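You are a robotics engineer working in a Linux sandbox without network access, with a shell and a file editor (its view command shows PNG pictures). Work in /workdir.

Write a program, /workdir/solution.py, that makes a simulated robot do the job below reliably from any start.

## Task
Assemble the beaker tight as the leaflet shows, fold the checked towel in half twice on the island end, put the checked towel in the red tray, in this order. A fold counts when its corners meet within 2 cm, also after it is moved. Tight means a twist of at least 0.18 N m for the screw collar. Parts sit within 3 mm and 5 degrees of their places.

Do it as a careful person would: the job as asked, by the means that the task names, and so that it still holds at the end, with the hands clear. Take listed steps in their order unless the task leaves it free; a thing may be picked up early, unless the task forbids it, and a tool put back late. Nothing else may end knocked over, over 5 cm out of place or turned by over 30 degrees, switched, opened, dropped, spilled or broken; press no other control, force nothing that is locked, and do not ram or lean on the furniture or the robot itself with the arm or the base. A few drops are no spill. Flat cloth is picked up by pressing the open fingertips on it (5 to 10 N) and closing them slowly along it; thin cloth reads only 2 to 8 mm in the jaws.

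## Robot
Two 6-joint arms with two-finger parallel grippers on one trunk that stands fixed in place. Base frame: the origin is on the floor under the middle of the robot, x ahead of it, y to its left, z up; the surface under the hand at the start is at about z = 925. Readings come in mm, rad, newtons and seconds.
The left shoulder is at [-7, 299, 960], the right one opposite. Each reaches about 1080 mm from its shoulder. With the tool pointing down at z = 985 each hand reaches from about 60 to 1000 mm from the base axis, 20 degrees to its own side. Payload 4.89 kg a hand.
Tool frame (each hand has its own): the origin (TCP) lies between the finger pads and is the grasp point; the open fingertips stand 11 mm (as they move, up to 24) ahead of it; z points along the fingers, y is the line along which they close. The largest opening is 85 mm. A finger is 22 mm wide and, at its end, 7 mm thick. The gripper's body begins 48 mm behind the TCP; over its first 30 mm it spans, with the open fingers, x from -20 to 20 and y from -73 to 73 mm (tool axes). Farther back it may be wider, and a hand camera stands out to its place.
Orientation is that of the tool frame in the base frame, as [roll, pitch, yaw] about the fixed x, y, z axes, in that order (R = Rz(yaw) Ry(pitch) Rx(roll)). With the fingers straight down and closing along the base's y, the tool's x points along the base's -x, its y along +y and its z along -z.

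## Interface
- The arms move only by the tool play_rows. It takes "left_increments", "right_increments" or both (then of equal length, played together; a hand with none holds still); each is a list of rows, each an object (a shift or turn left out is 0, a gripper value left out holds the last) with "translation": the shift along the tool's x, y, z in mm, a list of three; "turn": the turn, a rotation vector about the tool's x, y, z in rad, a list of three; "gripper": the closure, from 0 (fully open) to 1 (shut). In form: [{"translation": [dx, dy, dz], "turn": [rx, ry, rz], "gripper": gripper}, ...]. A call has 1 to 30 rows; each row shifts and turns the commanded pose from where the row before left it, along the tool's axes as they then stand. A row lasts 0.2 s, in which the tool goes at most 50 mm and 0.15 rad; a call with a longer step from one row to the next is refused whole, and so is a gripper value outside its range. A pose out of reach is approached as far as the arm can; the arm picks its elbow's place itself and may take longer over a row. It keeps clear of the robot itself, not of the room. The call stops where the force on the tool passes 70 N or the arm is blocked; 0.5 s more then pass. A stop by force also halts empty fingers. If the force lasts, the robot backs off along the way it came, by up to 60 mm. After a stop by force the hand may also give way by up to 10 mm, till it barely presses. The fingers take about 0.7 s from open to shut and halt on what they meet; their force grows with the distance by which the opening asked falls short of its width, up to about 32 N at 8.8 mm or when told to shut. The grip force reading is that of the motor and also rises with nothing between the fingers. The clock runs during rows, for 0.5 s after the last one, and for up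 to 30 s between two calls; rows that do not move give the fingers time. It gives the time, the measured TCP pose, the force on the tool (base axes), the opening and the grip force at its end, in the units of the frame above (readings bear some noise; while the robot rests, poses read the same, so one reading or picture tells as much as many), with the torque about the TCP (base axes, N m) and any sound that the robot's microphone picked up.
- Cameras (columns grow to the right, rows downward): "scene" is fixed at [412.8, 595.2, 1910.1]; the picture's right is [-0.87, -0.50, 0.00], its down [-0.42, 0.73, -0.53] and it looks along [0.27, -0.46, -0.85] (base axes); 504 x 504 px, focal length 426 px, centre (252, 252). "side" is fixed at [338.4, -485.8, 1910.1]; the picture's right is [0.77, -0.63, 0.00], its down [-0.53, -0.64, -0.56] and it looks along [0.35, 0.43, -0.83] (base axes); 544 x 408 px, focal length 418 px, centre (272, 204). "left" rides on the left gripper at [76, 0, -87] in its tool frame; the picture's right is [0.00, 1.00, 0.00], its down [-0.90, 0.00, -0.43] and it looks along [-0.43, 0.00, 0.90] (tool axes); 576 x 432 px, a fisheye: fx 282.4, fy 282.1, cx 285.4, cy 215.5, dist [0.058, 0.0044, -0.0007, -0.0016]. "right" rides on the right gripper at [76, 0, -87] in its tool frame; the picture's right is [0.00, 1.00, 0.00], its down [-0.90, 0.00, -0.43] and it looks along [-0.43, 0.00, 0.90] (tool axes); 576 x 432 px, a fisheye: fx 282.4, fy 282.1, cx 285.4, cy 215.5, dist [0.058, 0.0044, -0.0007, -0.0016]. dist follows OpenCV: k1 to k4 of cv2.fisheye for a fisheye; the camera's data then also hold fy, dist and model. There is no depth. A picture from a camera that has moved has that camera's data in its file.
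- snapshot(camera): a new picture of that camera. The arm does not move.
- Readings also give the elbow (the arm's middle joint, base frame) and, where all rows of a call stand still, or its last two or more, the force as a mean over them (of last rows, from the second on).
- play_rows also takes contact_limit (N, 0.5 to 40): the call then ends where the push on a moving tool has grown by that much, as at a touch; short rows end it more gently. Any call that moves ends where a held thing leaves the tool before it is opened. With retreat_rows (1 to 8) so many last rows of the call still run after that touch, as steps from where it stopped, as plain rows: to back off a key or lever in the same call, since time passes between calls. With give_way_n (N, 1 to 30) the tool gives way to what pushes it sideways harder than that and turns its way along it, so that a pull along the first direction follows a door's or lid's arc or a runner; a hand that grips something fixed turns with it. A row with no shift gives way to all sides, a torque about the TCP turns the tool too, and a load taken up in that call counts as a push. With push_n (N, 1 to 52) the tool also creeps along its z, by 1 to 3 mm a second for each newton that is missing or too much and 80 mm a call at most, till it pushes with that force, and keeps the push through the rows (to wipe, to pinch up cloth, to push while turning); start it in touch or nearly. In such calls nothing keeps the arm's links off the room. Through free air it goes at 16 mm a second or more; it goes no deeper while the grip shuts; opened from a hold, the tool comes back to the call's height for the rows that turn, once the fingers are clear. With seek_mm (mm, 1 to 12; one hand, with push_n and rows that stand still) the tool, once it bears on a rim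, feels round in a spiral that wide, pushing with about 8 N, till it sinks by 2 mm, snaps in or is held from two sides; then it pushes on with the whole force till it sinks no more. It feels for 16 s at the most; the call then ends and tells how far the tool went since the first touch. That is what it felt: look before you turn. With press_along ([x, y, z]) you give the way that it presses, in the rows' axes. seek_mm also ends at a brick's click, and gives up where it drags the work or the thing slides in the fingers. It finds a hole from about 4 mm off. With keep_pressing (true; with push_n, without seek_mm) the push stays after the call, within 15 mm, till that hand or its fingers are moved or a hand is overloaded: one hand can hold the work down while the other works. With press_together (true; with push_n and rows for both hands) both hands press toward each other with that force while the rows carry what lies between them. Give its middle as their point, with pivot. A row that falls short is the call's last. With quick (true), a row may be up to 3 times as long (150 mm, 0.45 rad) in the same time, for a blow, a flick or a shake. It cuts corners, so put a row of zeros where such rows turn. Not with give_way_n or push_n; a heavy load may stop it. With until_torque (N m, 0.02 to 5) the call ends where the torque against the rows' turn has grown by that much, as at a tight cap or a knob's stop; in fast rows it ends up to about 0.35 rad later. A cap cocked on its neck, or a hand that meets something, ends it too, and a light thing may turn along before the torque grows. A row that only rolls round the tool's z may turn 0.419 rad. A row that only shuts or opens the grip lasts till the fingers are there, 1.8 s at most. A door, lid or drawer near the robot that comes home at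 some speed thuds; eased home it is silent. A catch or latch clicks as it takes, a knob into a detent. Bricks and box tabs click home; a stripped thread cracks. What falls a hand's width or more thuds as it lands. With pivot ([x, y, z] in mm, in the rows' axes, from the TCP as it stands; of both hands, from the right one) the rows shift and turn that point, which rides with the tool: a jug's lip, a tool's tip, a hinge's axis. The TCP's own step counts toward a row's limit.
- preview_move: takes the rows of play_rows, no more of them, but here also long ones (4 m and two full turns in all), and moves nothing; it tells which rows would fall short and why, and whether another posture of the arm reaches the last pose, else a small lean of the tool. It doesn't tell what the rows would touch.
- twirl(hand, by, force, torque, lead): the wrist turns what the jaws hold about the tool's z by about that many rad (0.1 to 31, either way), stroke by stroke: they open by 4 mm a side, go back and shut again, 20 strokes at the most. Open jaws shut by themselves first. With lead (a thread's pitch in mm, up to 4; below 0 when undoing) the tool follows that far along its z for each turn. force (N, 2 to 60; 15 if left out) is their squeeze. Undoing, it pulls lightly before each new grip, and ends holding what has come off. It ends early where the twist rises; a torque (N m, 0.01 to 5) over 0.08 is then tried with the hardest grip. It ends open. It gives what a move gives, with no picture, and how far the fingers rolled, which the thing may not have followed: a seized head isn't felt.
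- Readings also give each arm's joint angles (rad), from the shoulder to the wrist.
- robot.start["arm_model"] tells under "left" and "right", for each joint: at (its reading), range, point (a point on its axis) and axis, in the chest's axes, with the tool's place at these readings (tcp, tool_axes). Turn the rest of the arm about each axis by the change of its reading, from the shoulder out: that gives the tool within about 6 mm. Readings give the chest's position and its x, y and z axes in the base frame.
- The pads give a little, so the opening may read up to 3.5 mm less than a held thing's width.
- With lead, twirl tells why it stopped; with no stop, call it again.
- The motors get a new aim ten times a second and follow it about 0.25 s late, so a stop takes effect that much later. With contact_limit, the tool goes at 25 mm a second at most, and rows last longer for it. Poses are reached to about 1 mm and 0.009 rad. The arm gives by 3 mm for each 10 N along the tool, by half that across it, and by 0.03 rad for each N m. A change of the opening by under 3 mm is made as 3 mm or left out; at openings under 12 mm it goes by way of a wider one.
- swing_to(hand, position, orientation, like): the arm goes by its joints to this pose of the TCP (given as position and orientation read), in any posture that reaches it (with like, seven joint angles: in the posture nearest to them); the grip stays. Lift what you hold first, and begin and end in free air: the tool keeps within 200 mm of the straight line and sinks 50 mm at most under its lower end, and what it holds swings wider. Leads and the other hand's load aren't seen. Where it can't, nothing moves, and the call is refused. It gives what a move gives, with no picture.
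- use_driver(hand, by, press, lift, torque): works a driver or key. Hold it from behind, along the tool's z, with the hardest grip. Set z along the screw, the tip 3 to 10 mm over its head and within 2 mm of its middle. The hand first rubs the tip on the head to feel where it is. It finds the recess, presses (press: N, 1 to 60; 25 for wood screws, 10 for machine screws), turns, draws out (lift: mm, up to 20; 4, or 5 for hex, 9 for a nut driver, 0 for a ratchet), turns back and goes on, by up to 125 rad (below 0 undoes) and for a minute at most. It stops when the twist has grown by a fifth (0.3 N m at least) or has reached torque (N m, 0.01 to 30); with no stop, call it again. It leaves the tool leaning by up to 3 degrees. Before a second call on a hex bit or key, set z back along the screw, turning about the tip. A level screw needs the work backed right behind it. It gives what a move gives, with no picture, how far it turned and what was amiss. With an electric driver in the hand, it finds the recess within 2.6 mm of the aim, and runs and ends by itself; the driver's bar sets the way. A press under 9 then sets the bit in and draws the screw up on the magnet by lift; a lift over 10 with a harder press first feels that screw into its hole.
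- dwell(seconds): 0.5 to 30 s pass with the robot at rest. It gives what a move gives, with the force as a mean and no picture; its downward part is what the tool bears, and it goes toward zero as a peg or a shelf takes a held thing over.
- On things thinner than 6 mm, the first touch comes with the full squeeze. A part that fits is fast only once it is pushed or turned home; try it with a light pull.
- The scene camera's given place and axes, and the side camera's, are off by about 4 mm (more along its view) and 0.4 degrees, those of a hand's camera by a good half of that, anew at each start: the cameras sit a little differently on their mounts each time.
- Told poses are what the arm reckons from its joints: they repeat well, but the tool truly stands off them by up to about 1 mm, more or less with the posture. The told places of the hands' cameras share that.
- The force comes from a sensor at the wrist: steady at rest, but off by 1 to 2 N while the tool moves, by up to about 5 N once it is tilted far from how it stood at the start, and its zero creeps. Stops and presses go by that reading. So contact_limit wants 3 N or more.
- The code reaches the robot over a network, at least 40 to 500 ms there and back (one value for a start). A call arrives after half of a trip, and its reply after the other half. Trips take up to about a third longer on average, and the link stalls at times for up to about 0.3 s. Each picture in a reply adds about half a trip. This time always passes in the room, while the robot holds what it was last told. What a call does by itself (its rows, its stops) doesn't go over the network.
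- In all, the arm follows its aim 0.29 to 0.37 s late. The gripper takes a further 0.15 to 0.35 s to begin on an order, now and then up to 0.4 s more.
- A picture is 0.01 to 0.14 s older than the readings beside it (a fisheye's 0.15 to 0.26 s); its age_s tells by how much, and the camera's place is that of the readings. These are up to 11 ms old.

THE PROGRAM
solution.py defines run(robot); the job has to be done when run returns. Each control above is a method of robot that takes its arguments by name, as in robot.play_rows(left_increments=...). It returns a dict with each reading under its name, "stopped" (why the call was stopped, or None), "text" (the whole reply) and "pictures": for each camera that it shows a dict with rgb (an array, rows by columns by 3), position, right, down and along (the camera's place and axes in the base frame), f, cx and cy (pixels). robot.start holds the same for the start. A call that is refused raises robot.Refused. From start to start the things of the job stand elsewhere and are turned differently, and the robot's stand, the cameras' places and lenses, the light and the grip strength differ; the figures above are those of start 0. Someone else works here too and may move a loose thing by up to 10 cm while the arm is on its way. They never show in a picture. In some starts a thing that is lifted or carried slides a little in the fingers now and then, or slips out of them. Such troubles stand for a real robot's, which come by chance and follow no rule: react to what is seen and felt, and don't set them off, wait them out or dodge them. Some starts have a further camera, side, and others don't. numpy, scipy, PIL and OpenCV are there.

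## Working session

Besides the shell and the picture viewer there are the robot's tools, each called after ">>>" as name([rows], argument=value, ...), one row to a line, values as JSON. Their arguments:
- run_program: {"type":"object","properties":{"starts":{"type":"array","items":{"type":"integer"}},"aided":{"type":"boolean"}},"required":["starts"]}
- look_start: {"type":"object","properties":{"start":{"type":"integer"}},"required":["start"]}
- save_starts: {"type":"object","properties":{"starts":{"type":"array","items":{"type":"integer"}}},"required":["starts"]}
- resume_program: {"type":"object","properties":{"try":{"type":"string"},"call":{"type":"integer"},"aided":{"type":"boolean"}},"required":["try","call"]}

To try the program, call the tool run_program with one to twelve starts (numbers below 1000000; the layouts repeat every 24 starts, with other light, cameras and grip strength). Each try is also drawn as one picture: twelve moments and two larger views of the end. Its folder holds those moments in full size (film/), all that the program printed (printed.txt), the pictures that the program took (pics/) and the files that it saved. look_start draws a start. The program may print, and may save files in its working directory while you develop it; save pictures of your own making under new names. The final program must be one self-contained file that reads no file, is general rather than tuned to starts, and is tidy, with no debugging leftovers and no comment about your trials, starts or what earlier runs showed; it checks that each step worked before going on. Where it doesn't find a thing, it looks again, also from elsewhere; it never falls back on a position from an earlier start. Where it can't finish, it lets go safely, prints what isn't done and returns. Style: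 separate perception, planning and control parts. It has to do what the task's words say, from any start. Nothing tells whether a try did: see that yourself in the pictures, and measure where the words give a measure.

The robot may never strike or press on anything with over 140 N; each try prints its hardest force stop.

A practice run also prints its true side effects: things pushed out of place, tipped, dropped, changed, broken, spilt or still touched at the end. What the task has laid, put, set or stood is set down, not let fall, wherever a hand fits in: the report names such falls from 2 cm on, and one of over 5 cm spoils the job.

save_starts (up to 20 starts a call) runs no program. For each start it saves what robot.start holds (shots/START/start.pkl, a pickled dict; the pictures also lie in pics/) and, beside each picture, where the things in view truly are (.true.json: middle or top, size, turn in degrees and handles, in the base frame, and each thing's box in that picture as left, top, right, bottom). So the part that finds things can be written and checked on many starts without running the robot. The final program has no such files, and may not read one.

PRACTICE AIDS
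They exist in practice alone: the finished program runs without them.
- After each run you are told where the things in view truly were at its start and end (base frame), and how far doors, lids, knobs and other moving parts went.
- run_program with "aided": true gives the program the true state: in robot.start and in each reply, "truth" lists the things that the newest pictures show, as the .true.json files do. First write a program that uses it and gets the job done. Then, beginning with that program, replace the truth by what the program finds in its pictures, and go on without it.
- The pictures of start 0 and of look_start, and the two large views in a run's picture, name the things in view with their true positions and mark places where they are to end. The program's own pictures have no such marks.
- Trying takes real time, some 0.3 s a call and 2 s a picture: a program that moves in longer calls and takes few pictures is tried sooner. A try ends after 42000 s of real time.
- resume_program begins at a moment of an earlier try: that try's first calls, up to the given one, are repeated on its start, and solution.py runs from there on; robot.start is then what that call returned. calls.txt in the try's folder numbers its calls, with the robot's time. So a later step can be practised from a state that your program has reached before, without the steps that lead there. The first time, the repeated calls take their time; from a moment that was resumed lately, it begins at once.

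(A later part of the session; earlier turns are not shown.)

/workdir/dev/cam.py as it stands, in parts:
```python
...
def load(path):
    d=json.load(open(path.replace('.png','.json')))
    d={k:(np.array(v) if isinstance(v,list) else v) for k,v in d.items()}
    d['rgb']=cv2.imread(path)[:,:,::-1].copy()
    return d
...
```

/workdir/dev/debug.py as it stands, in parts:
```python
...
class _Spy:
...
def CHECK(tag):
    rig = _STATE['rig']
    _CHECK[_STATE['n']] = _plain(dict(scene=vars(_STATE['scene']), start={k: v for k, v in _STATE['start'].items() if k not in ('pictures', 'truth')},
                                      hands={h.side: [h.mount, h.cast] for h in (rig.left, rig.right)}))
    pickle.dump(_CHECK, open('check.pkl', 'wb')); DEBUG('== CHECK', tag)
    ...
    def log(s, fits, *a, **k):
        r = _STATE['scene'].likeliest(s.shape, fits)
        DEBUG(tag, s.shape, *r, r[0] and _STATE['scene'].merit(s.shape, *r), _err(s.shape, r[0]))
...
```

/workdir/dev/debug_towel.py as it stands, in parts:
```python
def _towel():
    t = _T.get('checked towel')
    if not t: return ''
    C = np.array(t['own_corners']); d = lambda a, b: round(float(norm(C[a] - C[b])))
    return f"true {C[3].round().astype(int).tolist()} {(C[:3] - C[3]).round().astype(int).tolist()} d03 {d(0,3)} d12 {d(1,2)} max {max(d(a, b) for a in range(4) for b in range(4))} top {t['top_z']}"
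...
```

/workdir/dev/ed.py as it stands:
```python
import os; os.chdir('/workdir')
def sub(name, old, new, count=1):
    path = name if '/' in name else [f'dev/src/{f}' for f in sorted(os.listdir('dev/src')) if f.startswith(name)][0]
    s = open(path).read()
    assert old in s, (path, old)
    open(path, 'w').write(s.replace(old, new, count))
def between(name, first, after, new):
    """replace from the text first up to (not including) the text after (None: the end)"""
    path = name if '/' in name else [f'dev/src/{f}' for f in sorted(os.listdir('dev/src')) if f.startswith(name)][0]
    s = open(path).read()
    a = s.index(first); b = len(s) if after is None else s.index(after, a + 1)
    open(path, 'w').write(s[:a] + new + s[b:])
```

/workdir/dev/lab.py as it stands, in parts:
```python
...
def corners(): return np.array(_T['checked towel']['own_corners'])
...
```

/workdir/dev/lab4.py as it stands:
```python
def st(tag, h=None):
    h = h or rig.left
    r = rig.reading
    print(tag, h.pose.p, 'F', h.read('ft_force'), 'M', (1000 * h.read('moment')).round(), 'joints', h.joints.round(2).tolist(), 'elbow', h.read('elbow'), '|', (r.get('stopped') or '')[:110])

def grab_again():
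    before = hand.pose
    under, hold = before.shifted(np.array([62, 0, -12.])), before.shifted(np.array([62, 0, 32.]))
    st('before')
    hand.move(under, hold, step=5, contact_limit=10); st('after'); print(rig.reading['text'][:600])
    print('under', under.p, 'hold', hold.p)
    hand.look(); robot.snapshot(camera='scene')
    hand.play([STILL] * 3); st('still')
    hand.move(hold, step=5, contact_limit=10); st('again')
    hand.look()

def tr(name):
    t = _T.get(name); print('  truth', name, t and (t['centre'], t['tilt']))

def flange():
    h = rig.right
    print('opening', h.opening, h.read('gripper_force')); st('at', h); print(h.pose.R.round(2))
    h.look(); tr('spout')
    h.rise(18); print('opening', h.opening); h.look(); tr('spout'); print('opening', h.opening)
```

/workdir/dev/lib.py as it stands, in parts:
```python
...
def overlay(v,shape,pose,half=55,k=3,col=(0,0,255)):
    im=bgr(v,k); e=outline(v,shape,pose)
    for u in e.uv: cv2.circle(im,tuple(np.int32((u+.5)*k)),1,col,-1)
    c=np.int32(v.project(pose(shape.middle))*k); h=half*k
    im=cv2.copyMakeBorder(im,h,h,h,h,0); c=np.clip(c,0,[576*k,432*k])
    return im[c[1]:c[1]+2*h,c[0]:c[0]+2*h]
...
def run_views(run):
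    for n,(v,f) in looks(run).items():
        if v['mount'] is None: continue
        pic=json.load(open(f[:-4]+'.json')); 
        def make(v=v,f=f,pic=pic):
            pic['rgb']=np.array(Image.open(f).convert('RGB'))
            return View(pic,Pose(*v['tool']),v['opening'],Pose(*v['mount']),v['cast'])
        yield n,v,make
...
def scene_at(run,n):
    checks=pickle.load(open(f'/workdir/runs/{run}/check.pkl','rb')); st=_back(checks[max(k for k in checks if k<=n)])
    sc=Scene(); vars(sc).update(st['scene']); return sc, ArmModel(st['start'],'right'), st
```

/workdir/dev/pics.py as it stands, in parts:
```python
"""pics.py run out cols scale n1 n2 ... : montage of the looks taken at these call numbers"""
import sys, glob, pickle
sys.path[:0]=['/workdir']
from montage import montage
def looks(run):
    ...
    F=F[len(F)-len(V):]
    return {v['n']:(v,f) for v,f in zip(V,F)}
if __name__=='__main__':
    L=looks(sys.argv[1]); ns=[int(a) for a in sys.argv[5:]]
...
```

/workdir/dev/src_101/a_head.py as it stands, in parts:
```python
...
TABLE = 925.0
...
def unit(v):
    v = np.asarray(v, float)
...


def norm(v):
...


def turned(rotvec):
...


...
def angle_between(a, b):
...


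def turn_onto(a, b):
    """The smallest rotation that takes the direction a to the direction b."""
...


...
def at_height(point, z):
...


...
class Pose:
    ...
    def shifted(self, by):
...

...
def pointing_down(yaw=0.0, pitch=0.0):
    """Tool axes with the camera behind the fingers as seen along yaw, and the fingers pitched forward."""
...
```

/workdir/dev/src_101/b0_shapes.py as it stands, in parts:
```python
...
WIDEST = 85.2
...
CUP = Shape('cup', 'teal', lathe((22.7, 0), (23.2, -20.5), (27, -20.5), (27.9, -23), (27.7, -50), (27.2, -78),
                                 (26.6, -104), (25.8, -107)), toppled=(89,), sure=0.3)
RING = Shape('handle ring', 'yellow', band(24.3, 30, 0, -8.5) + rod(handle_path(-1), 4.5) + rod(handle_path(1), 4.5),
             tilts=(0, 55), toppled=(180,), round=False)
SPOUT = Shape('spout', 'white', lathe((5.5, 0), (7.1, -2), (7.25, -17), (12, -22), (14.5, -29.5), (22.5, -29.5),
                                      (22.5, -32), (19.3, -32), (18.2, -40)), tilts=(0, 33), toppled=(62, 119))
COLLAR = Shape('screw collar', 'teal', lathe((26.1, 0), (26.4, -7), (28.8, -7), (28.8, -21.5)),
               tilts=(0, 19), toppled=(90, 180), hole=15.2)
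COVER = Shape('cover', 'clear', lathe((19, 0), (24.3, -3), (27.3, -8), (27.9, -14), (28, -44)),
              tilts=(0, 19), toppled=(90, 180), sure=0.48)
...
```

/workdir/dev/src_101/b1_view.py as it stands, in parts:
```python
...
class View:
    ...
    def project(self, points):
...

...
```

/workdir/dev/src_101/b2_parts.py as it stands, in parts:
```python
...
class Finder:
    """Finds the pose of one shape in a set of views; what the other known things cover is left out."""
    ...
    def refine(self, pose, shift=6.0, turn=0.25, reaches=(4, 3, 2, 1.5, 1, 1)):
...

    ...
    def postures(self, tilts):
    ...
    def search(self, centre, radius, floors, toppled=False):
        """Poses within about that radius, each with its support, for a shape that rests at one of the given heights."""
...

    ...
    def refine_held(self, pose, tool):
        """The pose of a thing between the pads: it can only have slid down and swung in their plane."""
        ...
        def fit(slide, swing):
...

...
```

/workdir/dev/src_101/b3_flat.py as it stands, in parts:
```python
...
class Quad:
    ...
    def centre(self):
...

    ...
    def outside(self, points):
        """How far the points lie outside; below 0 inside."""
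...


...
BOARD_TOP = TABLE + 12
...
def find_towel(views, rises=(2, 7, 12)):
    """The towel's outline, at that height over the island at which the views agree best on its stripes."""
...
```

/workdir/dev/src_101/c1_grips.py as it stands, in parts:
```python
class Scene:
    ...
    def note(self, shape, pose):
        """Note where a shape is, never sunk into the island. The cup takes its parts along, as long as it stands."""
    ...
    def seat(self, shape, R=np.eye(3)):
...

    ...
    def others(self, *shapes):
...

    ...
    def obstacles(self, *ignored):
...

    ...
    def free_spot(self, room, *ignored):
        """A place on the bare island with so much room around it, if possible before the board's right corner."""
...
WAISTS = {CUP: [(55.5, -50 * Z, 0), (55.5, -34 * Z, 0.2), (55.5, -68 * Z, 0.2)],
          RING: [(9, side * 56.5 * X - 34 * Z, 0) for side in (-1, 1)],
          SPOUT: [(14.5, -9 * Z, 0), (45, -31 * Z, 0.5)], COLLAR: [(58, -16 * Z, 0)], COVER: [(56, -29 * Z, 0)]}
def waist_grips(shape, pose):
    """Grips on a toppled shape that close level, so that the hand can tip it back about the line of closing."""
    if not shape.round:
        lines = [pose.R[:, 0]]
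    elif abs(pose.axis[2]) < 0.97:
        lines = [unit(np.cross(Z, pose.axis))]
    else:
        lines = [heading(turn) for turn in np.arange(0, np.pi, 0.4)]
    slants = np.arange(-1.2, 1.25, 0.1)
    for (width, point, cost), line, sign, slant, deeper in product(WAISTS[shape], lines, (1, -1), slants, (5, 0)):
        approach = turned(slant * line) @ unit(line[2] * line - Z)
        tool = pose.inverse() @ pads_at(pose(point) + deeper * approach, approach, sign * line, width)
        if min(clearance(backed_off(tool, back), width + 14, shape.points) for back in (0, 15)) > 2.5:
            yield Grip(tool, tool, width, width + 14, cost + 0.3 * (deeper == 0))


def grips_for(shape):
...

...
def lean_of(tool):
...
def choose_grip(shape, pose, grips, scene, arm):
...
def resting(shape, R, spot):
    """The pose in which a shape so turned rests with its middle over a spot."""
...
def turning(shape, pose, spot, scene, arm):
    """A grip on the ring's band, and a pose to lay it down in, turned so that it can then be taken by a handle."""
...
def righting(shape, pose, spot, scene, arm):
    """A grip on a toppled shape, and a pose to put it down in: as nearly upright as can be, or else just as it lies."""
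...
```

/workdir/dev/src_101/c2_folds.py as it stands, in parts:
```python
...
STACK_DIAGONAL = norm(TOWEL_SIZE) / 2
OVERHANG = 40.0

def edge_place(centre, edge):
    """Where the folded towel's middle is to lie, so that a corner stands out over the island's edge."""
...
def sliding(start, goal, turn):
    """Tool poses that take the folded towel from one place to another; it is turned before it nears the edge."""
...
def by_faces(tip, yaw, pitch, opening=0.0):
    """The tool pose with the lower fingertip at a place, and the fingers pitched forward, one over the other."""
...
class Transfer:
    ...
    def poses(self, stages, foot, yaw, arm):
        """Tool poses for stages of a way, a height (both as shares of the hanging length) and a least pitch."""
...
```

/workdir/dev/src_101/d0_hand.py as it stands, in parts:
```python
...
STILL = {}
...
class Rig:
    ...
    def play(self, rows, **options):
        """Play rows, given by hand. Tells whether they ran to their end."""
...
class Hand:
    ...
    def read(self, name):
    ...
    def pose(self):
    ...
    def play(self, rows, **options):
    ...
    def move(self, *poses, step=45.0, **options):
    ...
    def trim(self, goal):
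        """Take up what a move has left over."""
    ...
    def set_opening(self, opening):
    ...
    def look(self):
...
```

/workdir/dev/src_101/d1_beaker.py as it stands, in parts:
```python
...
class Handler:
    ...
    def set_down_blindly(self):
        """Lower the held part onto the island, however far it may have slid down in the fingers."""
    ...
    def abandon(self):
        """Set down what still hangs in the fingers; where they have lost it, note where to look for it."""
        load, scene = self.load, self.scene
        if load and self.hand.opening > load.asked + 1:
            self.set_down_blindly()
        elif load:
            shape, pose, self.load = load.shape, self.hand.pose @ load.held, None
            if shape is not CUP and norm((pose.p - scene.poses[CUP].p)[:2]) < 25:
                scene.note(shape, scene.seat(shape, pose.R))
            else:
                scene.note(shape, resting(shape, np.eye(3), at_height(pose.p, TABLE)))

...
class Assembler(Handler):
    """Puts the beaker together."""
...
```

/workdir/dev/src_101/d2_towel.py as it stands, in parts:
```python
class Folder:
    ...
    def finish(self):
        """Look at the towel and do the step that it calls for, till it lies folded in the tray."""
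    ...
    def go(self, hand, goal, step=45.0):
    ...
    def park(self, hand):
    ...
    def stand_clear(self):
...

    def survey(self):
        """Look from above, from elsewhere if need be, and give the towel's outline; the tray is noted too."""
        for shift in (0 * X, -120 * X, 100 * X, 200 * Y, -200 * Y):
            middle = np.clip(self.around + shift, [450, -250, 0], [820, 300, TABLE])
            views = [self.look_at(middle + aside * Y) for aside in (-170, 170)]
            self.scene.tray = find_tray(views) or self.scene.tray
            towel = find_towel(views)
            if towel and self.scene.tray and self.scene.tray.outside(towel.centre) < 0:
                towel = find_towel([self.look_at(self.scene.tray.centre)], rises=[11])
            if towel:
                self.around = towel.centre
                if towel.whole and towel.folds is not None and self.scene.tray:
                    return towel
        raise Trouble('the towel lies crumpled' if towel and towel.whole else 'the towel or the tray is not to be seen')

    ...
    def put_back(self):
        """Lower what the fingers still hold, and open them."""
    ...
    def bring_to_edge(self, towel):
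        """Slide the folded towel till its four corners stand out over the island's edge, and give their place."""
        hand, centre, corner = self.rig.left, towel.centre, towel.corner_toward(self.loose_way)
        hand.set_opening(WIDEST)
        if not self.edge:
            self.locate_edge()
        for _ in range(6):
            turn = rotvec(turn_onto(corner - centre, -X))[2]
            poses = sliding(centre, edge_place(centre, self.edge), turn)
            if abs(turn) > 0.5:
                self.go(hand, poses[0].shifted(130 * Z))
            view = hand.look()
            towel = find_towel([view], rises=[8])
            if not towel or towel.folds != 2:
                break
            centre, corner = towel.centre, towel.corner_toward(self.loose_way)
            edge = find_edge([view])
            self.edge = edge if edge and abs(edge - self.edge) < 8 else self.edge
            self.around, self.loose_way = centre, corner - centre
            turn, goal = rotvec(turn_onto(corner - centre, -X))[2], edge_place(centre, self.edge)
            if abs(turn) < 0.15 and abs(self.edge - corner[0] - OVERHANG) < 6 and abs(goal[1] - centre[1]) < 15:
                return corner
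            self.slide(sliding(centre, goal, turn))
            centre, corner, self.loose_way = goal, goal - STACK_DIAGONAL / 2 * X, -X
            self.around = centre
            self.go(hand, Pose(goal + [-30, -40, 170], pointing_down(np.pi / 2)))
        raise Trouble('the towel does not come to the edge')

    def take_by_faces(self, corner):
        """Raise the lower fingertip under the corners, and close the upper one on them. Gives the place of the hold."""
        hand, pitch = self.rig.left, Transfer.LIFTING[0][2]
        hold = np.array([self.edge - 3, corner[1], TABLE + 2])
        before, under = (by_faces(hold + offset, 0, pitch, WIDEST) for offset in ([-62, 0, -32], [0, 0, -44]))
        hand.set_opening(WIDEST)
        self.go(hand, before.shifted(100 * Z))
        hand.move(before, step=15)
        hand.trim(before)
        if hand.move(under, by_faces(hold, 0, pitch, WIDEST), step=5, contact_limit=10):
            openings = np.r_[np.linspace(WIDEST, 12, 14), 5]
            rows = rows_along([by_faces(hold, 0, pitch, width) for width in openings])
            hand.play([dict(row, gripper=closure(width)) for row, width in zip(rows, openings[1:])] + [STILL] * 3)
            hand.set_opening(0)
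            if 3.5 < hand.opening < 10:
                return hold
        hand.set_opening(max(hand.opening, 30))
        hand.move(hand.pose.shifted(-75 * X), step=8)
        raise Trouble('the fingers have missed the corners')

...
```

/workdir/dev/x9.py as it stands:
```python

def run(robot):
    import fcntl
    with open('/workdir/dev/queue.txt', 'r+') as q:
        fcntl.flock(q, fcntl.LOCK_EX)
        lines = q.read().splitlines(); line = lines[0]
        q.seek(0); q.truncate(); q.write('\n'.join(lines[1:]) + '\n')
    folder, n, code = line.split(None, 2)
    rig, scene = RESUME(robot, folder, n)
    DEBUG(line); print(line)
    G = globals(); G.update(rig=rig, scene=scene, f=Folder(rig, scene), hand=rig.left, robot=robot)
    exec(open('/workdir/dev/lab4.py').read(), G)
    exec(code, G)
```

```bash
cd /workdir && python - <<'E'
import json,glob
for f in sorted(glob.glob('shots/*/pics/*scene*.true.json'))[:4]:
    d=json.load(open(f)); 
    L=d if isinstance(d,list) else d.get('things',d)
    for t in L:
        if 'island' in t['name']: print(f,t)
E
cat > dev/t51.py <<'E'
exec(open('/workdir/dev/lib.py').read())
for n,v,make in run_views('104_start231'):
    view=make(); print(n, v['opening'], v['truth']['spout'])
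    t=v['truth']['spout']
    best=None
    for R in Finder(SPOUT,[view]).postures([119]):
        p=Pose(np.array(t['centre']),R)@Pose(-SPOUT.middle)
        r=Finder(SPOUT,[view]).refine(p,2.0,0.1)
        if best is None or r[1]>best[1]: best=r
    print(best[0](SPOUT.middle),best[0].axis,best[1])
    ax=unit(-view.tool.R[:,0]*0+np.cross(view.tool.R[:,1],Z)); ax=ax*np.sign(ax[0])*np.sin(np.radians(119))+np.cos(np.radians(119))*Z
    p=Pose(np.array(t['centre']),turn_onto(Z,ax))@Pose(-SPOUT.middle)
    q,s=Finder(SPOUT,[view]).refine_held(p,view.tool); print('held',s)
    tint=view.tint('white'); c=np.int32(view.project(p(SPOUT.middle)))
    im=overlay(view,SPOUT,p,90,3)
    T=np.uint8(np.clip(255+40*tint,0,255))[c[1]-90:c[1]+90,c[0]-90:c[0]+90]
    cv2.imwrite('/workdir/v/a.png',np.hstack([im,cv2.cvtColor(cv2.resize(T,(540,540)),cv2.COLOR_GRAY2BGR)]))
E
python dev/t51.py; grep -h "held spout" runs/0[6-9]*/log.txt | awk '{print $5}' | sort -n | head -30 | tr '\n' ' '
```

```text
shots/0/pics/000_scene.true.json {'name': 'island end', 'top': [640.0, -62.0, 925.0], 'size': [1200.0, 730.0], 'yaw': -90.0}
shots/1/pics/000_scene.true.json {'name': 'island end', 'top': [690.0, -113.0, 925.0], 'size': [1200.0, 730.0], 'yaw': -90.0}
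shots/10/pics/000_scene.true.json {'name': 'island end', 'top': [690.0, -212.0, 925.0], 'size': [1200.0, 730.0], 'yaw': -90.0}
shots/11/pics/000_scene.true.json {'name': 'island end', 'top': [690.0, -113.0, 925.0], 'size': [1200.0, 730.0], 'yaw': -90.0}
185 44.7 {'name': 'spout', 'centre': [689.0, -338.0, 952.0], 'size': [45.0, 45.0, 40.0], 'yaw': -77.0, 'tilt': 119, 'foot_top_z': [918.0, 985.0]}
[ 689.63 -337.88  950.63] [ 0.87  0.1  -0.49] 0.7978878718708513
held 0.6718083196669583
188 44.7 {'name': 'spout', 'centre': [689.0, -338.0, 970.0], 'size': [45.0, 45.0, 40.0], 'yaw': -77.0, 'tilt': 119, 'foot_top_z': [936.0, 1003.0]}
[ 689.33 -337.89  968.74] [ 0.87  0.1  -0.49] 0.8067864160408692
held 0.7778139790190896
0.10 0.21 0.24 0.28 0.33 0.33 0.33 0.34 0.35 0.35 0.35 0.36 0.38 0.40 0.40 0.40 0.40 0.41 0.41 0.41 0.41 0.41 0.42 0.42 0.42 0.43 0.43 0.43 0.44 0.44 
```

View /workdir/v/a.png

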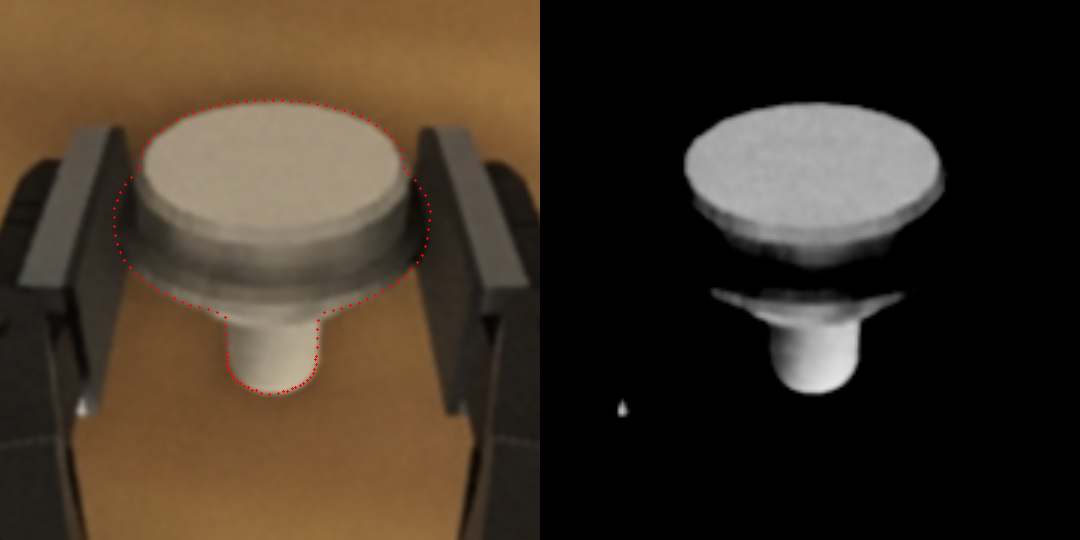

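```bash
cd /workdir && cat >> dev/lab4.py <<'E'

def tell(h, name):
    print(rig.reading['stopped']); print([l for l in rig.reading['text'].splitlines() if ':' not in l[:28] or l.startswith('heard')])
    st('at', h); print('opening', h.opening, 'lean', np.degrees(lean_of(h.pose))); h.look(); tr(name); st('then', h)
E
printf "102_start228 417 tell(rig.left,'checked towel')\n102_start231 187 tell(rig.right,'spout')\n" > dev/queue.txt
```

```text
(no output)
```

>>> resume_program(try="101_start228", call=417, aided=true)

```text
start 228: the program ran to its end; ended at 893 s after 2 calls; force stops 0; side effects: none; picture: runs/105_start228/film.png
truly, at the start (base frame, mm): beaker cup middle [610.0, -238.0, 990.0], turned -64.0 degrees; handle ring middle [816.0, -221.0, 953.0], turned 48.0 degrees; spout middle [774.0, -411.0, 952.0], turned -62.0 degrees; screw collar middle [607.0, -341.0, 948.0], turned -59.0 degrees; spout cover middle [706.0, -308.0, 959.0], turned 176.0 degrees; checked towel middle [724.0, 72.0, 926.0], its own corners [[577.0, 278.0, 926.0], [572.0, -133.0, 926.0], [872.0, -136.0, 926.0], [874.0, 275.0, 926.0]], 100% lying open; island end top [640.0, -62.0, 925.0], turned -90.0 degrees; tray top [663.0, 391.0, 929.0], turned -90.0 degrees; orange t-shirt middle [661.0, -539.0, 955.0], its own corners (two of the hem, then the upper outer ends) [[629.0, -550.0, 934.0], [655.0, -557.0, 926.0], [719.0, -625.0, 926.0], [634.0, -439.0, 927.0]], the middle of its top edge [705.0, -522.0, 927.0], 21% lying open; drying board middle [720.0, -280.0, 957.0], turned -97.0 degrees
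truly, at the end (base frame, mm): beaker cup middle [444.0, -383.0, 978.0], turned -75.0 degrees; handle ring middle [443.0, -383.0, 993.0], turned -15.0 degrees; spout middle [443.0, -383.0, 1044.0], turned -79.0 degrees; screw collar middle [444.0, -383.0, 1030.0], turned 109.0 degrees; spout cover middle [444.0, -383.0, 1056.0], turned 153.0 degrees; checked towel middle [359.0, 5.0, 929.0], its own corners [[240.0, 12.0, 921.0], [235.0, 9.0, 922.0], [236.0, 8.0, 931.0], [241.0, 11.0, 920.0]], 27% lying open; island end top [640.0, -62.0, 925.0], turned -90.0 degrees; tray top [663.0, 391.0, 929.0], turned -90.0 degrees; orange t-shirt middle [661.0, -539.0, 955.0], its own corners (two of the hem, then the upper outer ends) [[629.0, -550.0, 934.0], [655.0, -557.0, 926.0], [719.0, -625.0, 926.0], [634.0, -439.0, 927.0]], the middle of its top edge [705.0, -522.0, 927.0], 21% lying open
102_start228 417 tell(rig.left,'checked towel')
stopped in row 16 (left hand): the force on the tool changed by as much as was asked; the commanded pose now lies on the row's line, as far along as the tool got
["left joints allow a turn about the tool's z of: [5.585, -0.524]", "stopped in row 16 (left hand): the force on the tool changed by as much as was asked; the commanded pose now lies on the row's line, as far along as the tool got"]
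at [285.9   6.8 925.7] F [-1.8  1.5  0.3] M [ -30.    0. -170.] joints [1.18, 0.3, 2.37, 3.17, 2.43, 2.51] elbow [ 101.9  300.1 1366. ] | stopped in row 16 (left hand): the force on the tool changed by as much as was asked; the commanded pose now l
opening 85.1 lean 55.09570037430913
KeyError: 'tilt'
```

>>> resume_program(try="101_start231", call=187, aided=true)

```text
start 231: the program ran to its end; ended at 358 s after 2 calls; force stops 0; side effects: none; picture: runs/106_start231/film.png
truly, at the start (base frame, mm): beaker cup middle [677.0, -374.0, 990.0], turned -51.0 degrees; handle ring middle [872.0, -432.0, 941.0], turned -87.0 degrees; spout middle [860.0, -302.0, 951.0], turned -96.0 degrees; screw collar middle [560.0, -458.0, 948.0], turned 105.0 degrees; spout cover middle [695.0, -466.0, 959.0], turned 135.0 degrees; checked towel middle [730.0, -34.0, 926.0], its own corners [[600.0, 184.0, 926.0], [562.0, -226.0, 926.0], [860.0, -253.0, 926.0], [896.0, 156.0, 926.0]], 100% lying open; island end top [640.0, -162.0, 925.0], turned -90.0 degrees; tray top [725.0, 301.0, 929.0], turned -94.0 degrees
truly, at the end (base frame, mm): beaker cup middle [424.0, -491.0, 978.0], turned -46.0 degrees; handle ring middle [424.0, -491.0, 993.0], turned 1.0 degrees; spout middle [426.0, -343.0, 940.0], turned 153.0 degrees; screw collar middle [560.0, -458.0, 948.0], turned 105.0 degrees; spout cover middle [695.0, -466.0, 959.0], turned 135.0 degrees; checked towel middle [730.0, -34.0, 926.0], its own corners [[600.0, 184.0, 926.0], [562.0, -226.0, 926.0], [860.0, -253.0, 926.0], [896.0, 156.0, 926.0]], 100% lying open; island end top [640.0, -162.0, 925.0], turned -90.0 degrees; tray top [725.0, 301.0, 929.0], turned -94.0 degrees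; drying board middle [690.0, -374.0, 957.0], turned -90.0 degrees; orange t-shirt middle [661.0, -639.0, 955.0], its own corners (two of the hem, then the upper outer ends) [[629.0, -650.0, 934.0], [655.0, -657.0, 926.0], [719.0, -725.0, 926.0], [634.0, -539.0, 927.0]], the middle of its top edge [705.0, -622.0, 927.0], 21% lying open; red tray middle [725.0, 301.0, 942.0], turned -94.0 degrees
102_start231 187 tell(rig.right,'spout')
stopped in row 18 (right hand): the held thing left the tool; the commanded pose is now the measured one
["right joints allow a turn about the tool's z of: [2.443, -3.491]", 'heard: thud', 'stopped in row 18 (right hand): the held thing left the tool; the commanded pose is now the measured one']
at [ 489.8 -322.4 1076.7] F [-0.2 -1.   0.5] M [180. -60.  10.] joints [0.13, -0.18, 2.01, 2.0, 1.97, 0.5] elbow [ -18.  -423.1 1378.1] | stopped in row 18 (right hand): the held thing left the tool; the commanded pose is now the measured one
opening 17.2 lean 24.963042035904515
  truth spout ([426.0, -343.0, 940.0], 119)
then [ 489.8 -322.5 1076.8] F [-0.2 -1.3  0.5] M [230. -50.  10.] joints [0.13, -0.18, 2.01, 2.0, 1.97, 0.5] elbow [ -18.  -423.1 1378.1] |
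```

```bash
cd /workdir; cat >> dev/lab4.py <<'E'

def feel():
    home = hand.pose
    for dz in (0, 15, 30, -12):
        start = home.shifted(np.array([-8., 0, dz]))
        hand.move(hand.pose.shifted(-8 * X), start, step=5); hand.trim(start); st(f'dz {dz} start')
        hand.move(start.shifted(22 * X), step=1, contact_limit=4); hand.play([STILL] * 3); st('   touch')
E
printf "102_start228 417 feel()\n" > dev/queue.txt
```

```text
(no output)
```

>>> resume_program(try="101_start228", call=417, aided=true)

```text
start 228: the program ran to its end; ended at 935 s after 21 calls; force stops 0; side effects: du towel is still touched; picture: runs/107_start228/film.png
truly, at the start (base frame, mm): beaker cup middle [610.0, -238.0, 990.0], turned -64.0 degrees; handle ring middle [816.0, -221.0, 953.0], turned 48.0 degrees; spout middle [774.0, -411.0, 952.0], turned -62.0 degrees; screw collar middle [607.0, -341.0, 948.0], turned -59.0 degrees; spout cover middle [706.0, -308.0, 959.0], turned 176.0 degrees; checked towel middle [724.0, 72.0, 926.0], its own corners [[577.0, 278.0, 926.0], [572.0, -133.0, 926.0], [872.0, -136.0, 926.0], [874.0, 275.0, 926.0]], 100% lying open; island end top [640.0, -62.0, 925.0], turned -90.0 degrees; tray top [663.0, 391.0, 929.0], turned -90.0 degrees; orange t-shirt middle [661.0, -539.0, 955.0], its own corners (two of the hem, then the upper outer ends) [[629.0, -550.0, 934.0], [655.0, -557.0, 926.0], [719.0, -625.0, 926.0], [634.0, -439.0, 927.0]], the middle of its top edge [705.0, -522.0, 927.0], 21% lying open; drying board middle [720.0, -280.0, 957.0], turned -97.0 degrees
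truly, at the end (base frame, mm): beaker cup middle [444.0, -383.0, 978.0], turned -75.0 degrees; handle ring middle [443.0, -383.0, 993.0], turned -15.0 degrees; spout middle [443.0, -383.0, 1044.0], turned -79.0 degrees; screw collar middle [444.0, -383.0, 1030.0], turned 109.0 degrees; spout cover middle [444.0, -383.0, 1056.0], turned 153.0 degrees; checked towel middle [359.0, 5.0, 929.0], its own corners [[245.0, 11.0, 920.0], [239.0, 8.0, 920.0], [254.0, 9.0, 930.0], [245.0, 11.0, 919.0]], 27% lying open; island end top [640.0, -62.0, 925.0], turned -90.0 degrees; tray top [663.0, 391.0, 929.0], turned -90.0 degrees; orange t-shirt middle [661.0, -539.0, 955.0], its own corners (two of the hem, then the upper outer ends) [[629.0, -550.0, 934.0], [655.0, -557.0, 926.0], [719.0, -625.0, 926.0], [634.0, -439.0, 927.0]], the middle of its top edge [705.0, -522.0, 927.0], 21% lying open
102_start228 417 feel()
dz 0 start [277.1   6.8 925.5] F [-0.6  1.3 -0.3] M [ -20.  -50. -160.] joints [1.2, 0.3, 2.37, 3.14, 2.44, 2.54] elbow [  99.2  302.  1365.9] | 
   touch [285.7   6.8 925.8] F [-1.2  1.6 -0.7] M [ -40. -140. -190.] joints [1.18, 0.3, 2.37, 3.17, 2.44, 2.51] elbow [ 101.9  299.8 1365.9] | 
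dz 15 start [277.9   7.  940.7] F [-1.   1.4 -1. ] M [ -40. -180. -190.] joints [1.2, 0.25, 2.36, 3.09, 2.44, 2.54] elbow [  92.   317.8 1370.9] | 
   touch [285.7   6.8 940.6] F [-1.5  1.5 -0.2] M [ -50. -100. -190.] joints [1.18, 0.26, 2.36, 3.12, 2.44, 2.51] elbow [  94.9  316.8 1371.1] | 
dz 30 start [277.6   7.  956.1] F [-0.5  1.2 -1.1] M [ -10. -140. -150.] joints [1.2, 0.21, 2.35, 3.04, 2.44, 2.54] elbow [  86.  335. 1376.] | 
   touch [285.4   7.2 956. ] F [-0.6  1.3 -0.3] M [ -50.  -40. -160.] joints [1.18, 0.22, 2.35, 3.06, 2.44, 2.51] elbow [  89.1  333.  1375. ] | 
dz -12 start [278.3   6.2 913.1] F [-0.7  1.6 -0.4] M [ -50.  -90. -190.] joints [1.2, 0.34, 2.37, 3.19, 2.44, 2.54] elbow [ 104.9  286.9 1361.3] | 
   touch [300.1   6.  913.8] F [-1.2  1.4 -0.6] M [ -50. -140. -150.] joints [1.14, 0.35, 2.37, 3.24, 2.41, 2.47] elbow [ 114.   285.  1359.1] |
```

```bash
cd /workdir && python - <<'E'
import glob,re,collections
takes=collections.Counter(); outs=collections.Counter(); nruns=0
for d in sorted(glob.glob('runs/*_start*/log.txt')):
    r=int(d.split('/')[1][:3])
    if r not in (61,64,71,72,79,80,102): continue
    nruns+=1
    last=None; ev=[]; k=0
    for l in open(d):
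        m=re.search(r'([\d.]+) take (cup|handle ring|spout|screw collar|cover) opening ([\d.]+) lean ([\d.]+)',l)
        if m: last=(m.group(2),float(m.group(3)),round(float(m.group(4))),float(m.group(1))); takes[last[0]]+=1; k+=1
        if 'released' in l: last=None
        if 'has slipped' in l:
            t=float(l.split()[1]); ev.append((l.split('the ')[-1].strip(), k, last and last[1:3], last and round(t-last[3])))
            outs[l.split('the ')[-1].strip()]+=1; last=None
        elif 'left the tool' not in l and 'held thing left' in l and last: pass
    if ev: print(d.split('/')[1], ev)
print(nruns,takes,outs)
E
```

```text
061_start8 [('spout has slipped', 4, (14.8, 0), 3)]
061_start9 [('handle ring has slipped', 2, (8.8, 53), 3)]
064_start27 [('screw collar has slipped', 4, (58.1, 0), 4)]
064_start29 [('handle ring has slipped', 2, None, None)]
071_start54 [('cover has slipped', 5, (55.6, 0), 14)]
071_start72 [('screw collar has slipped', 4, (56.3, 0), 3), ('screw collar has slipped', 5, (56.0, 0), 5), ('screw collar has slipped', 6, (57.2, 0), 4)]
072_start84 [('handle ring has slipped', 2, (8.7, 60), 10), ('handle ring has slipped', 3, None, None)]
079_start16 [('cup has slipped', 1, None, None)]
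079_start42 [('cup has slipped', 1, (55.5, 0), 4)]
080_start100 [('handle ring has slipped', 3, None, None)]
080_start66 [('handle ring has slipped', 3, (8.8, 58), 4)]
080_start67 [('cup has slipped', 1, (55.2, 0), 4), ('screw collar has slipped', 6, (58.0, 19), 5)]
080_start70 [('handle ring has slipped', 2, None, None)]
080_start71 [('cup has slipped', 1, None, None)]
102_start231 [('handle ring has slipped', 3, (9.2, 47), 7)]
64 Counter({'cover': 86, 'handle ring': 83, 'screw collar': 79, 'cup': 71, 'spout': 64}) Counter({'handle ring has slipped': 8, 'screw collar has slipped': 5, 'cup has slipped': 4, 'spout has slipped': 1, 'cover has slipped': 1})
```

```bash
cd /workdir && nproc && cat > dev/t52.py <<'E'
"""planner coverage for fallen parts"""
exec(open('/workdir/dev/lib.py').read())
from multiprocessing import Pool
import re
RUNS=sorted(glob.glob('/workdir/runs/080_start*'))
def case(seed):
    rng=np.random.default_rng(seed)
    run=RUNS[rng.integers(len(RUNS))].split('/')[-1]
    shape,tilt=[(RING,0),(RING,57),(RING,180),(SPOUT,0),(SPOUT,62),(SPOUT,119),(COLLAR,0),(COLLAR,90),(COLLAR,180),(COVER,0),(COVER,90),(COVER,180),(CUP,0),(CUP,89)][seed%14]
    log=open(f'/workdir/runs/{run}/log.txt').read()
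    tag={CUP:'survey',RING:'stand_cup_aside',SPOUT:'fit handle ring',COLLAR:'fit spout',COVER:'tighten'}[shape]
    m=re.search(r'(\d+) +[\d.]+ == CHECK '+tag,log)
    if not m: return None
    scene,arm,_=scene_at(run,int(m.group(1)))
    scene.poses.pop(shape,None)
    obst=scene.obstacles()
    for _ in range(200):
        R=turned(rng.uniform(0,7)*Z)@turned(np.radians(tilt)*X)@turned((0 if not shape.round else 1)*Z)
        c=scene.board.centre
        spot=np.array([rng.uniform(scene.board.corners[0][0]-200,c[0]+180),rng.uniform(c[1]-170,c[1]+220),TABLE])
        if scene.board.outside(spot)<0: spot[2]=BOARD_TOP
        pose=resting(shape,R,spot); P=pose(shape.points)
        if spot[2]==TABLE and (scene.board.outside(P[P[:,2]<BOARD_TOP])<0).any(): continue
        if spot[2]>TABLE and (scene.board.outside(P[P[:,2]<BOARD_TOP+2])>0).any(): continue
        if norm(P[:,None,:2]-obst[None,:,:2]).min()<6: continue
        break
    scene.note(shape,pose); t=time.time()
    spot=scene.free_spot(130,shape)
    kind='grip' if choose_grip(shape,pose,grips_for(shape),scene,arm) else 'turn' if turning(shape,pose,spot,scene,arm) else None
    if not kind:
        plan=righting(shape,pose,spot,scene,arm)
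        kind=plan and ('right' if angle_between(plan[1].axis,Z)<np.radians(tilt)-0.4 else 'move')
    mid=pose(shape.middle)
    near=min(((norm(p(s.points)[:,None,:2]-P[None,:,:2]).min(),s.name) for s,p in scene.others(shape)))
    return dict(seed=seed,run=run,shape=shape.name,tilt=tilt,kind=kind,board=float(scene.board.outside(mid)),near=near,clutter=float(norm(scene.clutter[:,:2]-mid[:2]).min(initial=999)),mid=mid,t=time.time()-t)
if __name__=='__main__':
    import collections
    with Pool(int(sys.argv[2])) as p: R=[r for r in p.map(case,range(int(sys.argv[1])),1) if r]
    pickle.dump(R,open('/workdir/dev/cover.pkl','wb'))
    C=collections.defaultdict(collections.Counter)
    for r in R: C[r['shape'],r['tilt']][r['kind']]+=1
    for k,v in C.items(): print(k,dict(v))
    for r in R:
        if not r['kind']: print(r['seed'],r['shape'],r['tilt'],r['mid'].round(),'board %.0f'%r['board'],'near %.0f %s'%r['near'],'clutter %.0f'%r['clutter'],'%.0fs'%r['t'])
E
time OMP_NUM_THREADS=1 OPENBLAS_NUM_THREADS=1 timeout 570 python dev/t52.py 420 $(nproc)
```

```text
2
('handle ring', 0) {'grip': 30}
('handle ring', 57) {'grip': 25, 'turn': 5}
('handle ring', 180) {'right': 30}
('spout', 0) {'grip': 28}
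('spout', 62) {'grip': 26, 'right': 1}
('spout', 119) {'right': 23, None: 3}
('screw collar', 0) {'grip': 28}
('screw collar', 90) {'right': 28, 'move': 1}
('screw collar', 180) {'right': 25}
('cover', 0) {'grip': 28}
('cover', 90) {'right': 24}
('cover', 180) {'right': 28}
('cup', 0) {'grip': 30}
('cup', 89) {'right': 29, None: 1}
47 spout 119 [ 605. -430.  940.] board 27 near 37 handle ring clutter 109 0s
195 cup 89 [ 754. -427.  965.] board -53 near 10 post clutter 142 2s
215 spout 119 [ 945. -233.  940.] board 40 near 128 post clutter 353 5s
313 spout 119 [ 509. -503.  940.] board 27 near 13 screw collar clutter 87 0s
real	2m17.385s
user	4m27.668s
sys	0m2.959s
```

```bash
cd /workdir && python - <<'E'
exec(open('/workdir/dev/ed.py').read())
sub('c1',"""product(WAISTS[shape], lines, (1, -1), slants, (5, 0)):""","""product(WAISTS[shape], lines, (1, -1), slants, depths):""")
sub('c1',"""    slants = np.arange(-1.2, 1.25, 0.1)
""","""    slants, depths = np.arange(-1.2, 1.25, 0.1), {5: 0, 0: 0.3, -3: 2}
""")
sub('c1',"cost + 0.3 * (deeper == 0))","cost + depths[deeper])")
s=open('dev/t52.py').read()
s=s.replace("[seed%14]","[int(sys.argv[3]) if len(sys.argv)>3 else seed%14]")
open('dev/t52.py','w').write(s)
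E
time OMP_NUM_THREADS=1 OPENBLAS_NUM_THREADS=1 timeout 570 python dev/t52.py 300 2 5
```

```text
('spout', 119) {'right': 258, None: 6, 'move': 2}
27 spout 119 [ 462. -313.  940.] board 138 near 14 handle ring clutter 221 0s
56 spout 119 [ 958. -188.  940.] board 21 near 81 post clutter 318 2s
134 spout 119 [ 457. -356.  940.] board 95 near 25 handle ring clutter 194 1s
179 spout 119 [ 467. -470.  940.] board 127 near 11 handle ring clutter 208 0s
215 spout 119 [ 945. -233.  940.] board 40 near 128 post clutter 353 8s
250 spout 119 [ 480. -382.  940.] board 158 near 9 handle ring clutter 206 1s
real	1m39.861s
user	3m15.644s
sys	0m1.691s
```

```bash
cd /workdir && for r in 061_start8 061_start9 064_start27 071_start54 071_start72 072_start84 079_start42 080_start66 080_start67 102_start231; do echo "== $r"; grep -B5 "has slipped" runs/$r/log.txt | grep "take \|left the\|held .* 0.0\|heard" | cut -c1-40,60-170 | sed 's/moved.*err/err/'; done
```

```text
== 061_start8
 134  251.3 take spout opening 14.80 lea
 135  251.3   !! stopped in row 4 (righting left the tool; the commanded pose is now the
 135  252.9 TROUBLE in fit a move was stow 4 (right hand): the held thing left the tool; the commanded pose is now the measured one
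== 061_start9
  68  129.3 take handle ring opening 8.850
  69  129.3   !! stopped in row 6 (righting left the tool; the commanded pose is now the
  69  131.6 TROUBLE in fit a move was stow 6 (right hand): the held thing left the tool; the commanded pose is now the measured one
  71  132.6   held handle ring 0.00 move. -0. -0.] err [-107.   -90.2  146. ] truetilt 58
== 064_start27
 155  265.4 take screw collar opening 58.30
 156  265.4   !! stopped in row 8 (righting left the tool; the commanded pose is now the heard: thud
 156  268.2 TROUBLE in fit a move was stow 8 (right hand): the held thing left the tool; the commanded pose is now the measured one
 158  269.1   held screw collar 0.06 mov0.  -0.1  0. ] err [-49.6   9.9 134.6] truetilt 0
== 071_start54
 244  430.3   !! stopped in row 5 (righting left the tool; the commanded pose is now the heard: thud, thud
 244  432.0 TROUBLE in close_cover a movped in row 5 (right hand): the held thing left the tool; the commanded pose is now the measured one
 251  437.6   held cover 0.09 err [-62.5  33.8 159.3] truetilt 180
== 071_start72
 154  286.0 take screw collar opening 56.70
 155  286.0   !! stopped in row 5 (righting left the tool; the commanded pose is now the
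 155  288.1 TROUBLE in fit a move was stow 5 (right hand): the held thing left the tool; the commanded pose is now the measured one
 157  289.3   held screw collar 0.03 mov0. -0.  0.] err [  0.6  -0.3 116.2] truetilt 0
 177  322.8 take screw collar opening 56.70
 178  322.8   !! stopped in row 10 (righhing left the tool; the commanded pose is now th
 178  326.4 TROUBLE in fit a move was stow 10 (right hand): the held thing left the tool; the commanded pose is now the measured one
 180  327.5   held screw collar 0.07 mov. 0. 0.] err [-46.1  19.2 136.9] truetilt 0
 210  393.6 take screw collar opening 57.60
 211  393.6   !! stopped in row 8 (righting left the tool; the commanded pose is now the heard: thud
 211  396.4 TROUBLE in fit a move was stow 8 (right hand): the held thing left the tool; the commanded pose is now the measured one
 213  397.5   held screw collar 0.00 mov0.  0.  0.] err [-17.6   6.3 142.8] truetilt 0
== 072_start84
  69  128.6   !! stopped in row 5 (righting left the tool; the commanded pose is now the
  69  130.7 TROUBLE in fit a move was stow 5 (right hand): the held thing left the tool; the commanded pose is now the measured one
  71  131.7   held handle ring 0.02 move[0.2 0.4 0.6] err [  1.9 -74.7   5.1] truetilt 3
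 134  261.4   held handle ring 0.08 move[ 1.3  1.8 -0.3] err [ 2.  -0.8 -6.3] truetilt 40
 138  275.1 TROUBLE in take the handle r
== 079_start42
  36   62.6 take cup opening 55.50 lean 
  37   62.6   !! stopped in row 6 (righting left the tool; the commanded pose is now the
  37   64.8 TROUBLE in put_down a move w in row 6 (right hand): the held thing left the tool; the commanded pose is now the measured one
  39   66.5   held cup 0.02 err [  91.9 -128.1   84.8] truetilt 90
== 080_start66
  97  173.3 take handle ring opening 8.840
  98  173.3   !! stopped in row 7 (righting left the tool; the commanded pose is now the
  98  175.8 TROUBLE in fit a move was stow 7 (right hand): the held thing left the tool; the commanded pose is now the measured one
  99  175.8   !!  heard: thud, thud
 100  176.8   held handle ring 0.00 move.  0. -0.] err [ 736.5  -32.2 1026.6] truetilt 124
== 080_start67
  36   72.2 take cup opening 55.20 lean 
  37   72.2   !! stopped in row 6 (righting left the tool; the commanded pose is now the
  37   75.1 TROUBLE in put_down a move w in row 6 (right hand): the held thing left the tool; the commanded pose is now the measured one
  39   76.3   held cup 0.02 err [-12.8   0.1  71.7] truetilt 90
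 205  408.6 take screw collar opening 580.70
 206  408.6   !! stopped in row 10 (righhing left the tool; the commanded pose is now th heard: thud
 206  412.2 TROUBLE in fit a move was stow 10 (right hand): the held thing left the tool; the commanded pose is now the measured one
 208  413.4   held screw collar 0.00 mov0. -0.  0.] err [-25.8 111.6 160.3] truetilt 173
== 102_start231
  96  179.1 take handle ring opening 9.220
  97  179.1   !! stopped in row 24 (righhing left the tool; the commanded pose is now th heard: thud
  97  185.3 TROUBLE in fit a move was stow 24 (right hand): the held thing left the tool; the commanded pose is now the measured one
  98  185.3   !!  heard: thud
  99  186.3   held handle ring 0.00 move. -0. -0.] err [ 105.7 -259.8 1015.6] truetilt 121
```

```bash
cd /workdir && python - <<'E'
exec(open('/workdir/dev/ed.py').read())
sub('d1','''        load, scene = self.load, self.scene
        if load and self.hand.opening > load.asked + 1:
            self.set_down_blindly()
        elif load:
''','''        load, scene = self.load, self.scene
        if not load:
            return
        # A stop halts empty fingers where they are, so their opening tells something only once they close again.
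        self.hand.set_opening(load.asked)
        if self.hand.opening > load.asked + 1:
            self.set_down_blindly()
        else:
''')
sub('c2','OVERHANG = 40.0','OVERHANG = 42.0')
sub('d2','''        hold = np.array([self.edge - 3, corner[1], TABLE + 2])
        before, under = (by_faces(hold + offset, 0, pitch, WIDEST) for offset in ([-62, 0, -32], [0, 0, -44]))
''','''        hold = np.array([self.edge - 5, corner[1], TABLE + 2])
        before, under = (by_faces(hold + offset, 0, pitch, WIDEST) for offset in ([-62, 0, -32], [-4, 0, -44]))
''')
sub('d2','''    def survey(self):
''','''    def look_over(self, place):
        """Look at the folded towel from near by, with the left hand turned so that the island's edge shows too."""
        if self.rig.right.pose.p[1] > -350:
            self.park(self.rig.right)
        self.go(self.rig.left, Pose(at_height(place, TABLE) + [-30, -40, 170], pointing_down(np.pi / 2)))
        return self.rig.left.look()

    def survey(self):
''')
sub('d2','''            towel = find_towel(views)
            if towel and self.scene.tray and''','''            towel = find_towel(views)
            if towel and not towel.whole and towel.centre[0] < 520:
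                towel = find_towel(views + [self.look_over(towel.centre)])
            if towel and self.scene.tray and''')
sub('d2','''            poses = sliding(centre, edge_place(centre, self.edge), turn)
            if abs(turn) > 0.5:
                self.go(hand, poses[0].shifted(130 * Z))
            view = hand.look()
            towel''','''            if abs(turn) > 0.5:
                self.go(hand, sliding(centre, edge_place(centre, self.edge), turn)[0].shifted(130 * Z))
            view = hand.look() if abs(turn) > 0.5 else self.look_over(centre)
            towel''')
sub('d2','''            self.around = centre
            self.go(hand, Pose(goal + [-30, -40, 170], pointing_down(np.pi / 2)))
''','''            self.around = centre
''')
E
cat >> dev/lab4.py <<'E'

def recover():
    scene.poses[CUP] = Pose(np.array([444., -383, 1032]))
    f.edge, f.around, f.loose_way = 273.0, np.array([361., 5, 925]), -X
    hand.set_opening(max(hand.opening, 30)); hand.move(hand.pose.shifted(-75 * X), step=8); f.put_back()
    f.finish(); f.stand_clear(); print(_towel())

def go_on_beaker(load=None):
    job = Assembler(rig.right, scene); job.cup_aside = True
    scene.poses.pop(SPOUT, None)
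    scene.poses[RING] = scene.seat(RING); scene.fitted = [RING]
    if load: job.load = load; job.abandon()
    for k in range(6):
        try: return job.fit(SPOUT)
        except Trouble as e: print('trouble', e)
E
printf "102_start228 417 recover()\n102_start231 187 go_on_beaker(Load(SPOUT,Pose(np.zeros(3)),44.7,0))\n102_start231 194 go_on_beaker()\n" > dev/queue.txt; ./build.sh dev/x9.py; grep -n "def park" -A3 dev/src/d2_towel.py
```

```text
36:    def park(self, hand):
37-        self.go(hand, Pose(at_height(hand.arm.points[0] + 340 * X, 1230), pointing_down()))
38-
39-    def stand_clear(self):
```

>>> resume_program(try="101_start228", call=417, aided=true)

```text
start 228: the program ran to its end; ended at 1024 s after 52 calls; force stops 0; side effects: none; picture: runs/108_start228/film.png
truly, at the start (base frame, mm): beaker cup middle [610.0, -238.0, 990.0], turned -64.0 degrees; handle ring middle [816.0, -221.0, 953.0], turned 48.0 degrees; spout middle [774.0, -411.0, 952.0], turned -62.0 degrees; screw collar middle [607.0, -341.0, 948.0], turned -59.0 degrees; spout cover middle [706.0, -308.0, 959.0], turned 176.0 degrees; checked towel middle [724.0, 72.0, 926.0], its own corners [[577.0, 278.0, 926.0], [572.0, -133.0, 926.0], [872.0, -136.0, 926.0], [874.0, 275.0, 926.0]], 100% lying open; island end top [640.0, -62.0, 925.0], turned -90.0 degrees; tray top [663.0, 391.0, 929.0], turned -90.0 degrees; orange t-shirt middle [661.0, -539.0, 955.0], its own corners (two of the hem, then the upper outer ends) [[629.0, -550.0, 934.0], [655.0, -557.0, 926.0], [719.0, -625.0, 926.0], [634.0, -439.0, 927.0]], the middle of its top edge [705.0, -522.0, 927.0], 21% lying open; drying board middle [720.0, -280.0, 957.0], turned -97.0 degrees
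truly, at the end (base frame, mm): beaker cup middle [444.0, -383.0, 978.0], turned -75.0 degrees; handle ring middle [443.0, -383.0, 993.0], turned -15.0 degrees; spout middle [443.0, -383.0, 1044.0], turned -79.0 degrees; screw collar middle [444.0, -383.0, 1030.0], turned 109.0 degrees; spout cover middle [444.0, -383.0, 1056.0], turned 153.0 degrees; checked towel middle [647.0, 399.0, 932.0], its own corners [[551.0, 468.0, 932.0], [547.0, 467.0, 933.0], [549.0, 466.0, 939.0], [552.0, 469.0, 930.0]], 26% lying open; island end top [640.0, -62.0, 925.0], turned -90.0 degrees; tray top [663.0, 391.0, 929.0], turned -90.0 degrees; red tray middle [663.0, 391.0, 942.0], turned -90.0 degrees; orange t-shirt middle [661.0, -539.0, 955.0], its own corners (two of the hem, then the upper outer ends) [[629.0, -550.0, 934.0], [655.0, -557.0, 926.0], [719.0, -625.0, 926.0], [634.0, -439.0, 927.0]], the middle of its top edge [705.0, -522.0, 927.0], 21% lying open; beaker leaflet middle [974.0, 313.0, 1058.0], turned -91.0 degrees
truly, parts that move: island top drawer slides from 0 (shut) to 428 (open) mm: 0 at the start, 0 to 0 on the way, 0 at the end; island second drawer slides from 0 (shut) to 428 (open) mm: 0 at the start, 0 to 0 on the way, 0 at the end
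102_start228 417 recover()
true [552, 469, 930] [[-1, -1, 2], [-5, -2, 3], [-3, -3, 9]] d03 2 d12 6 max 10 top 945.0
```

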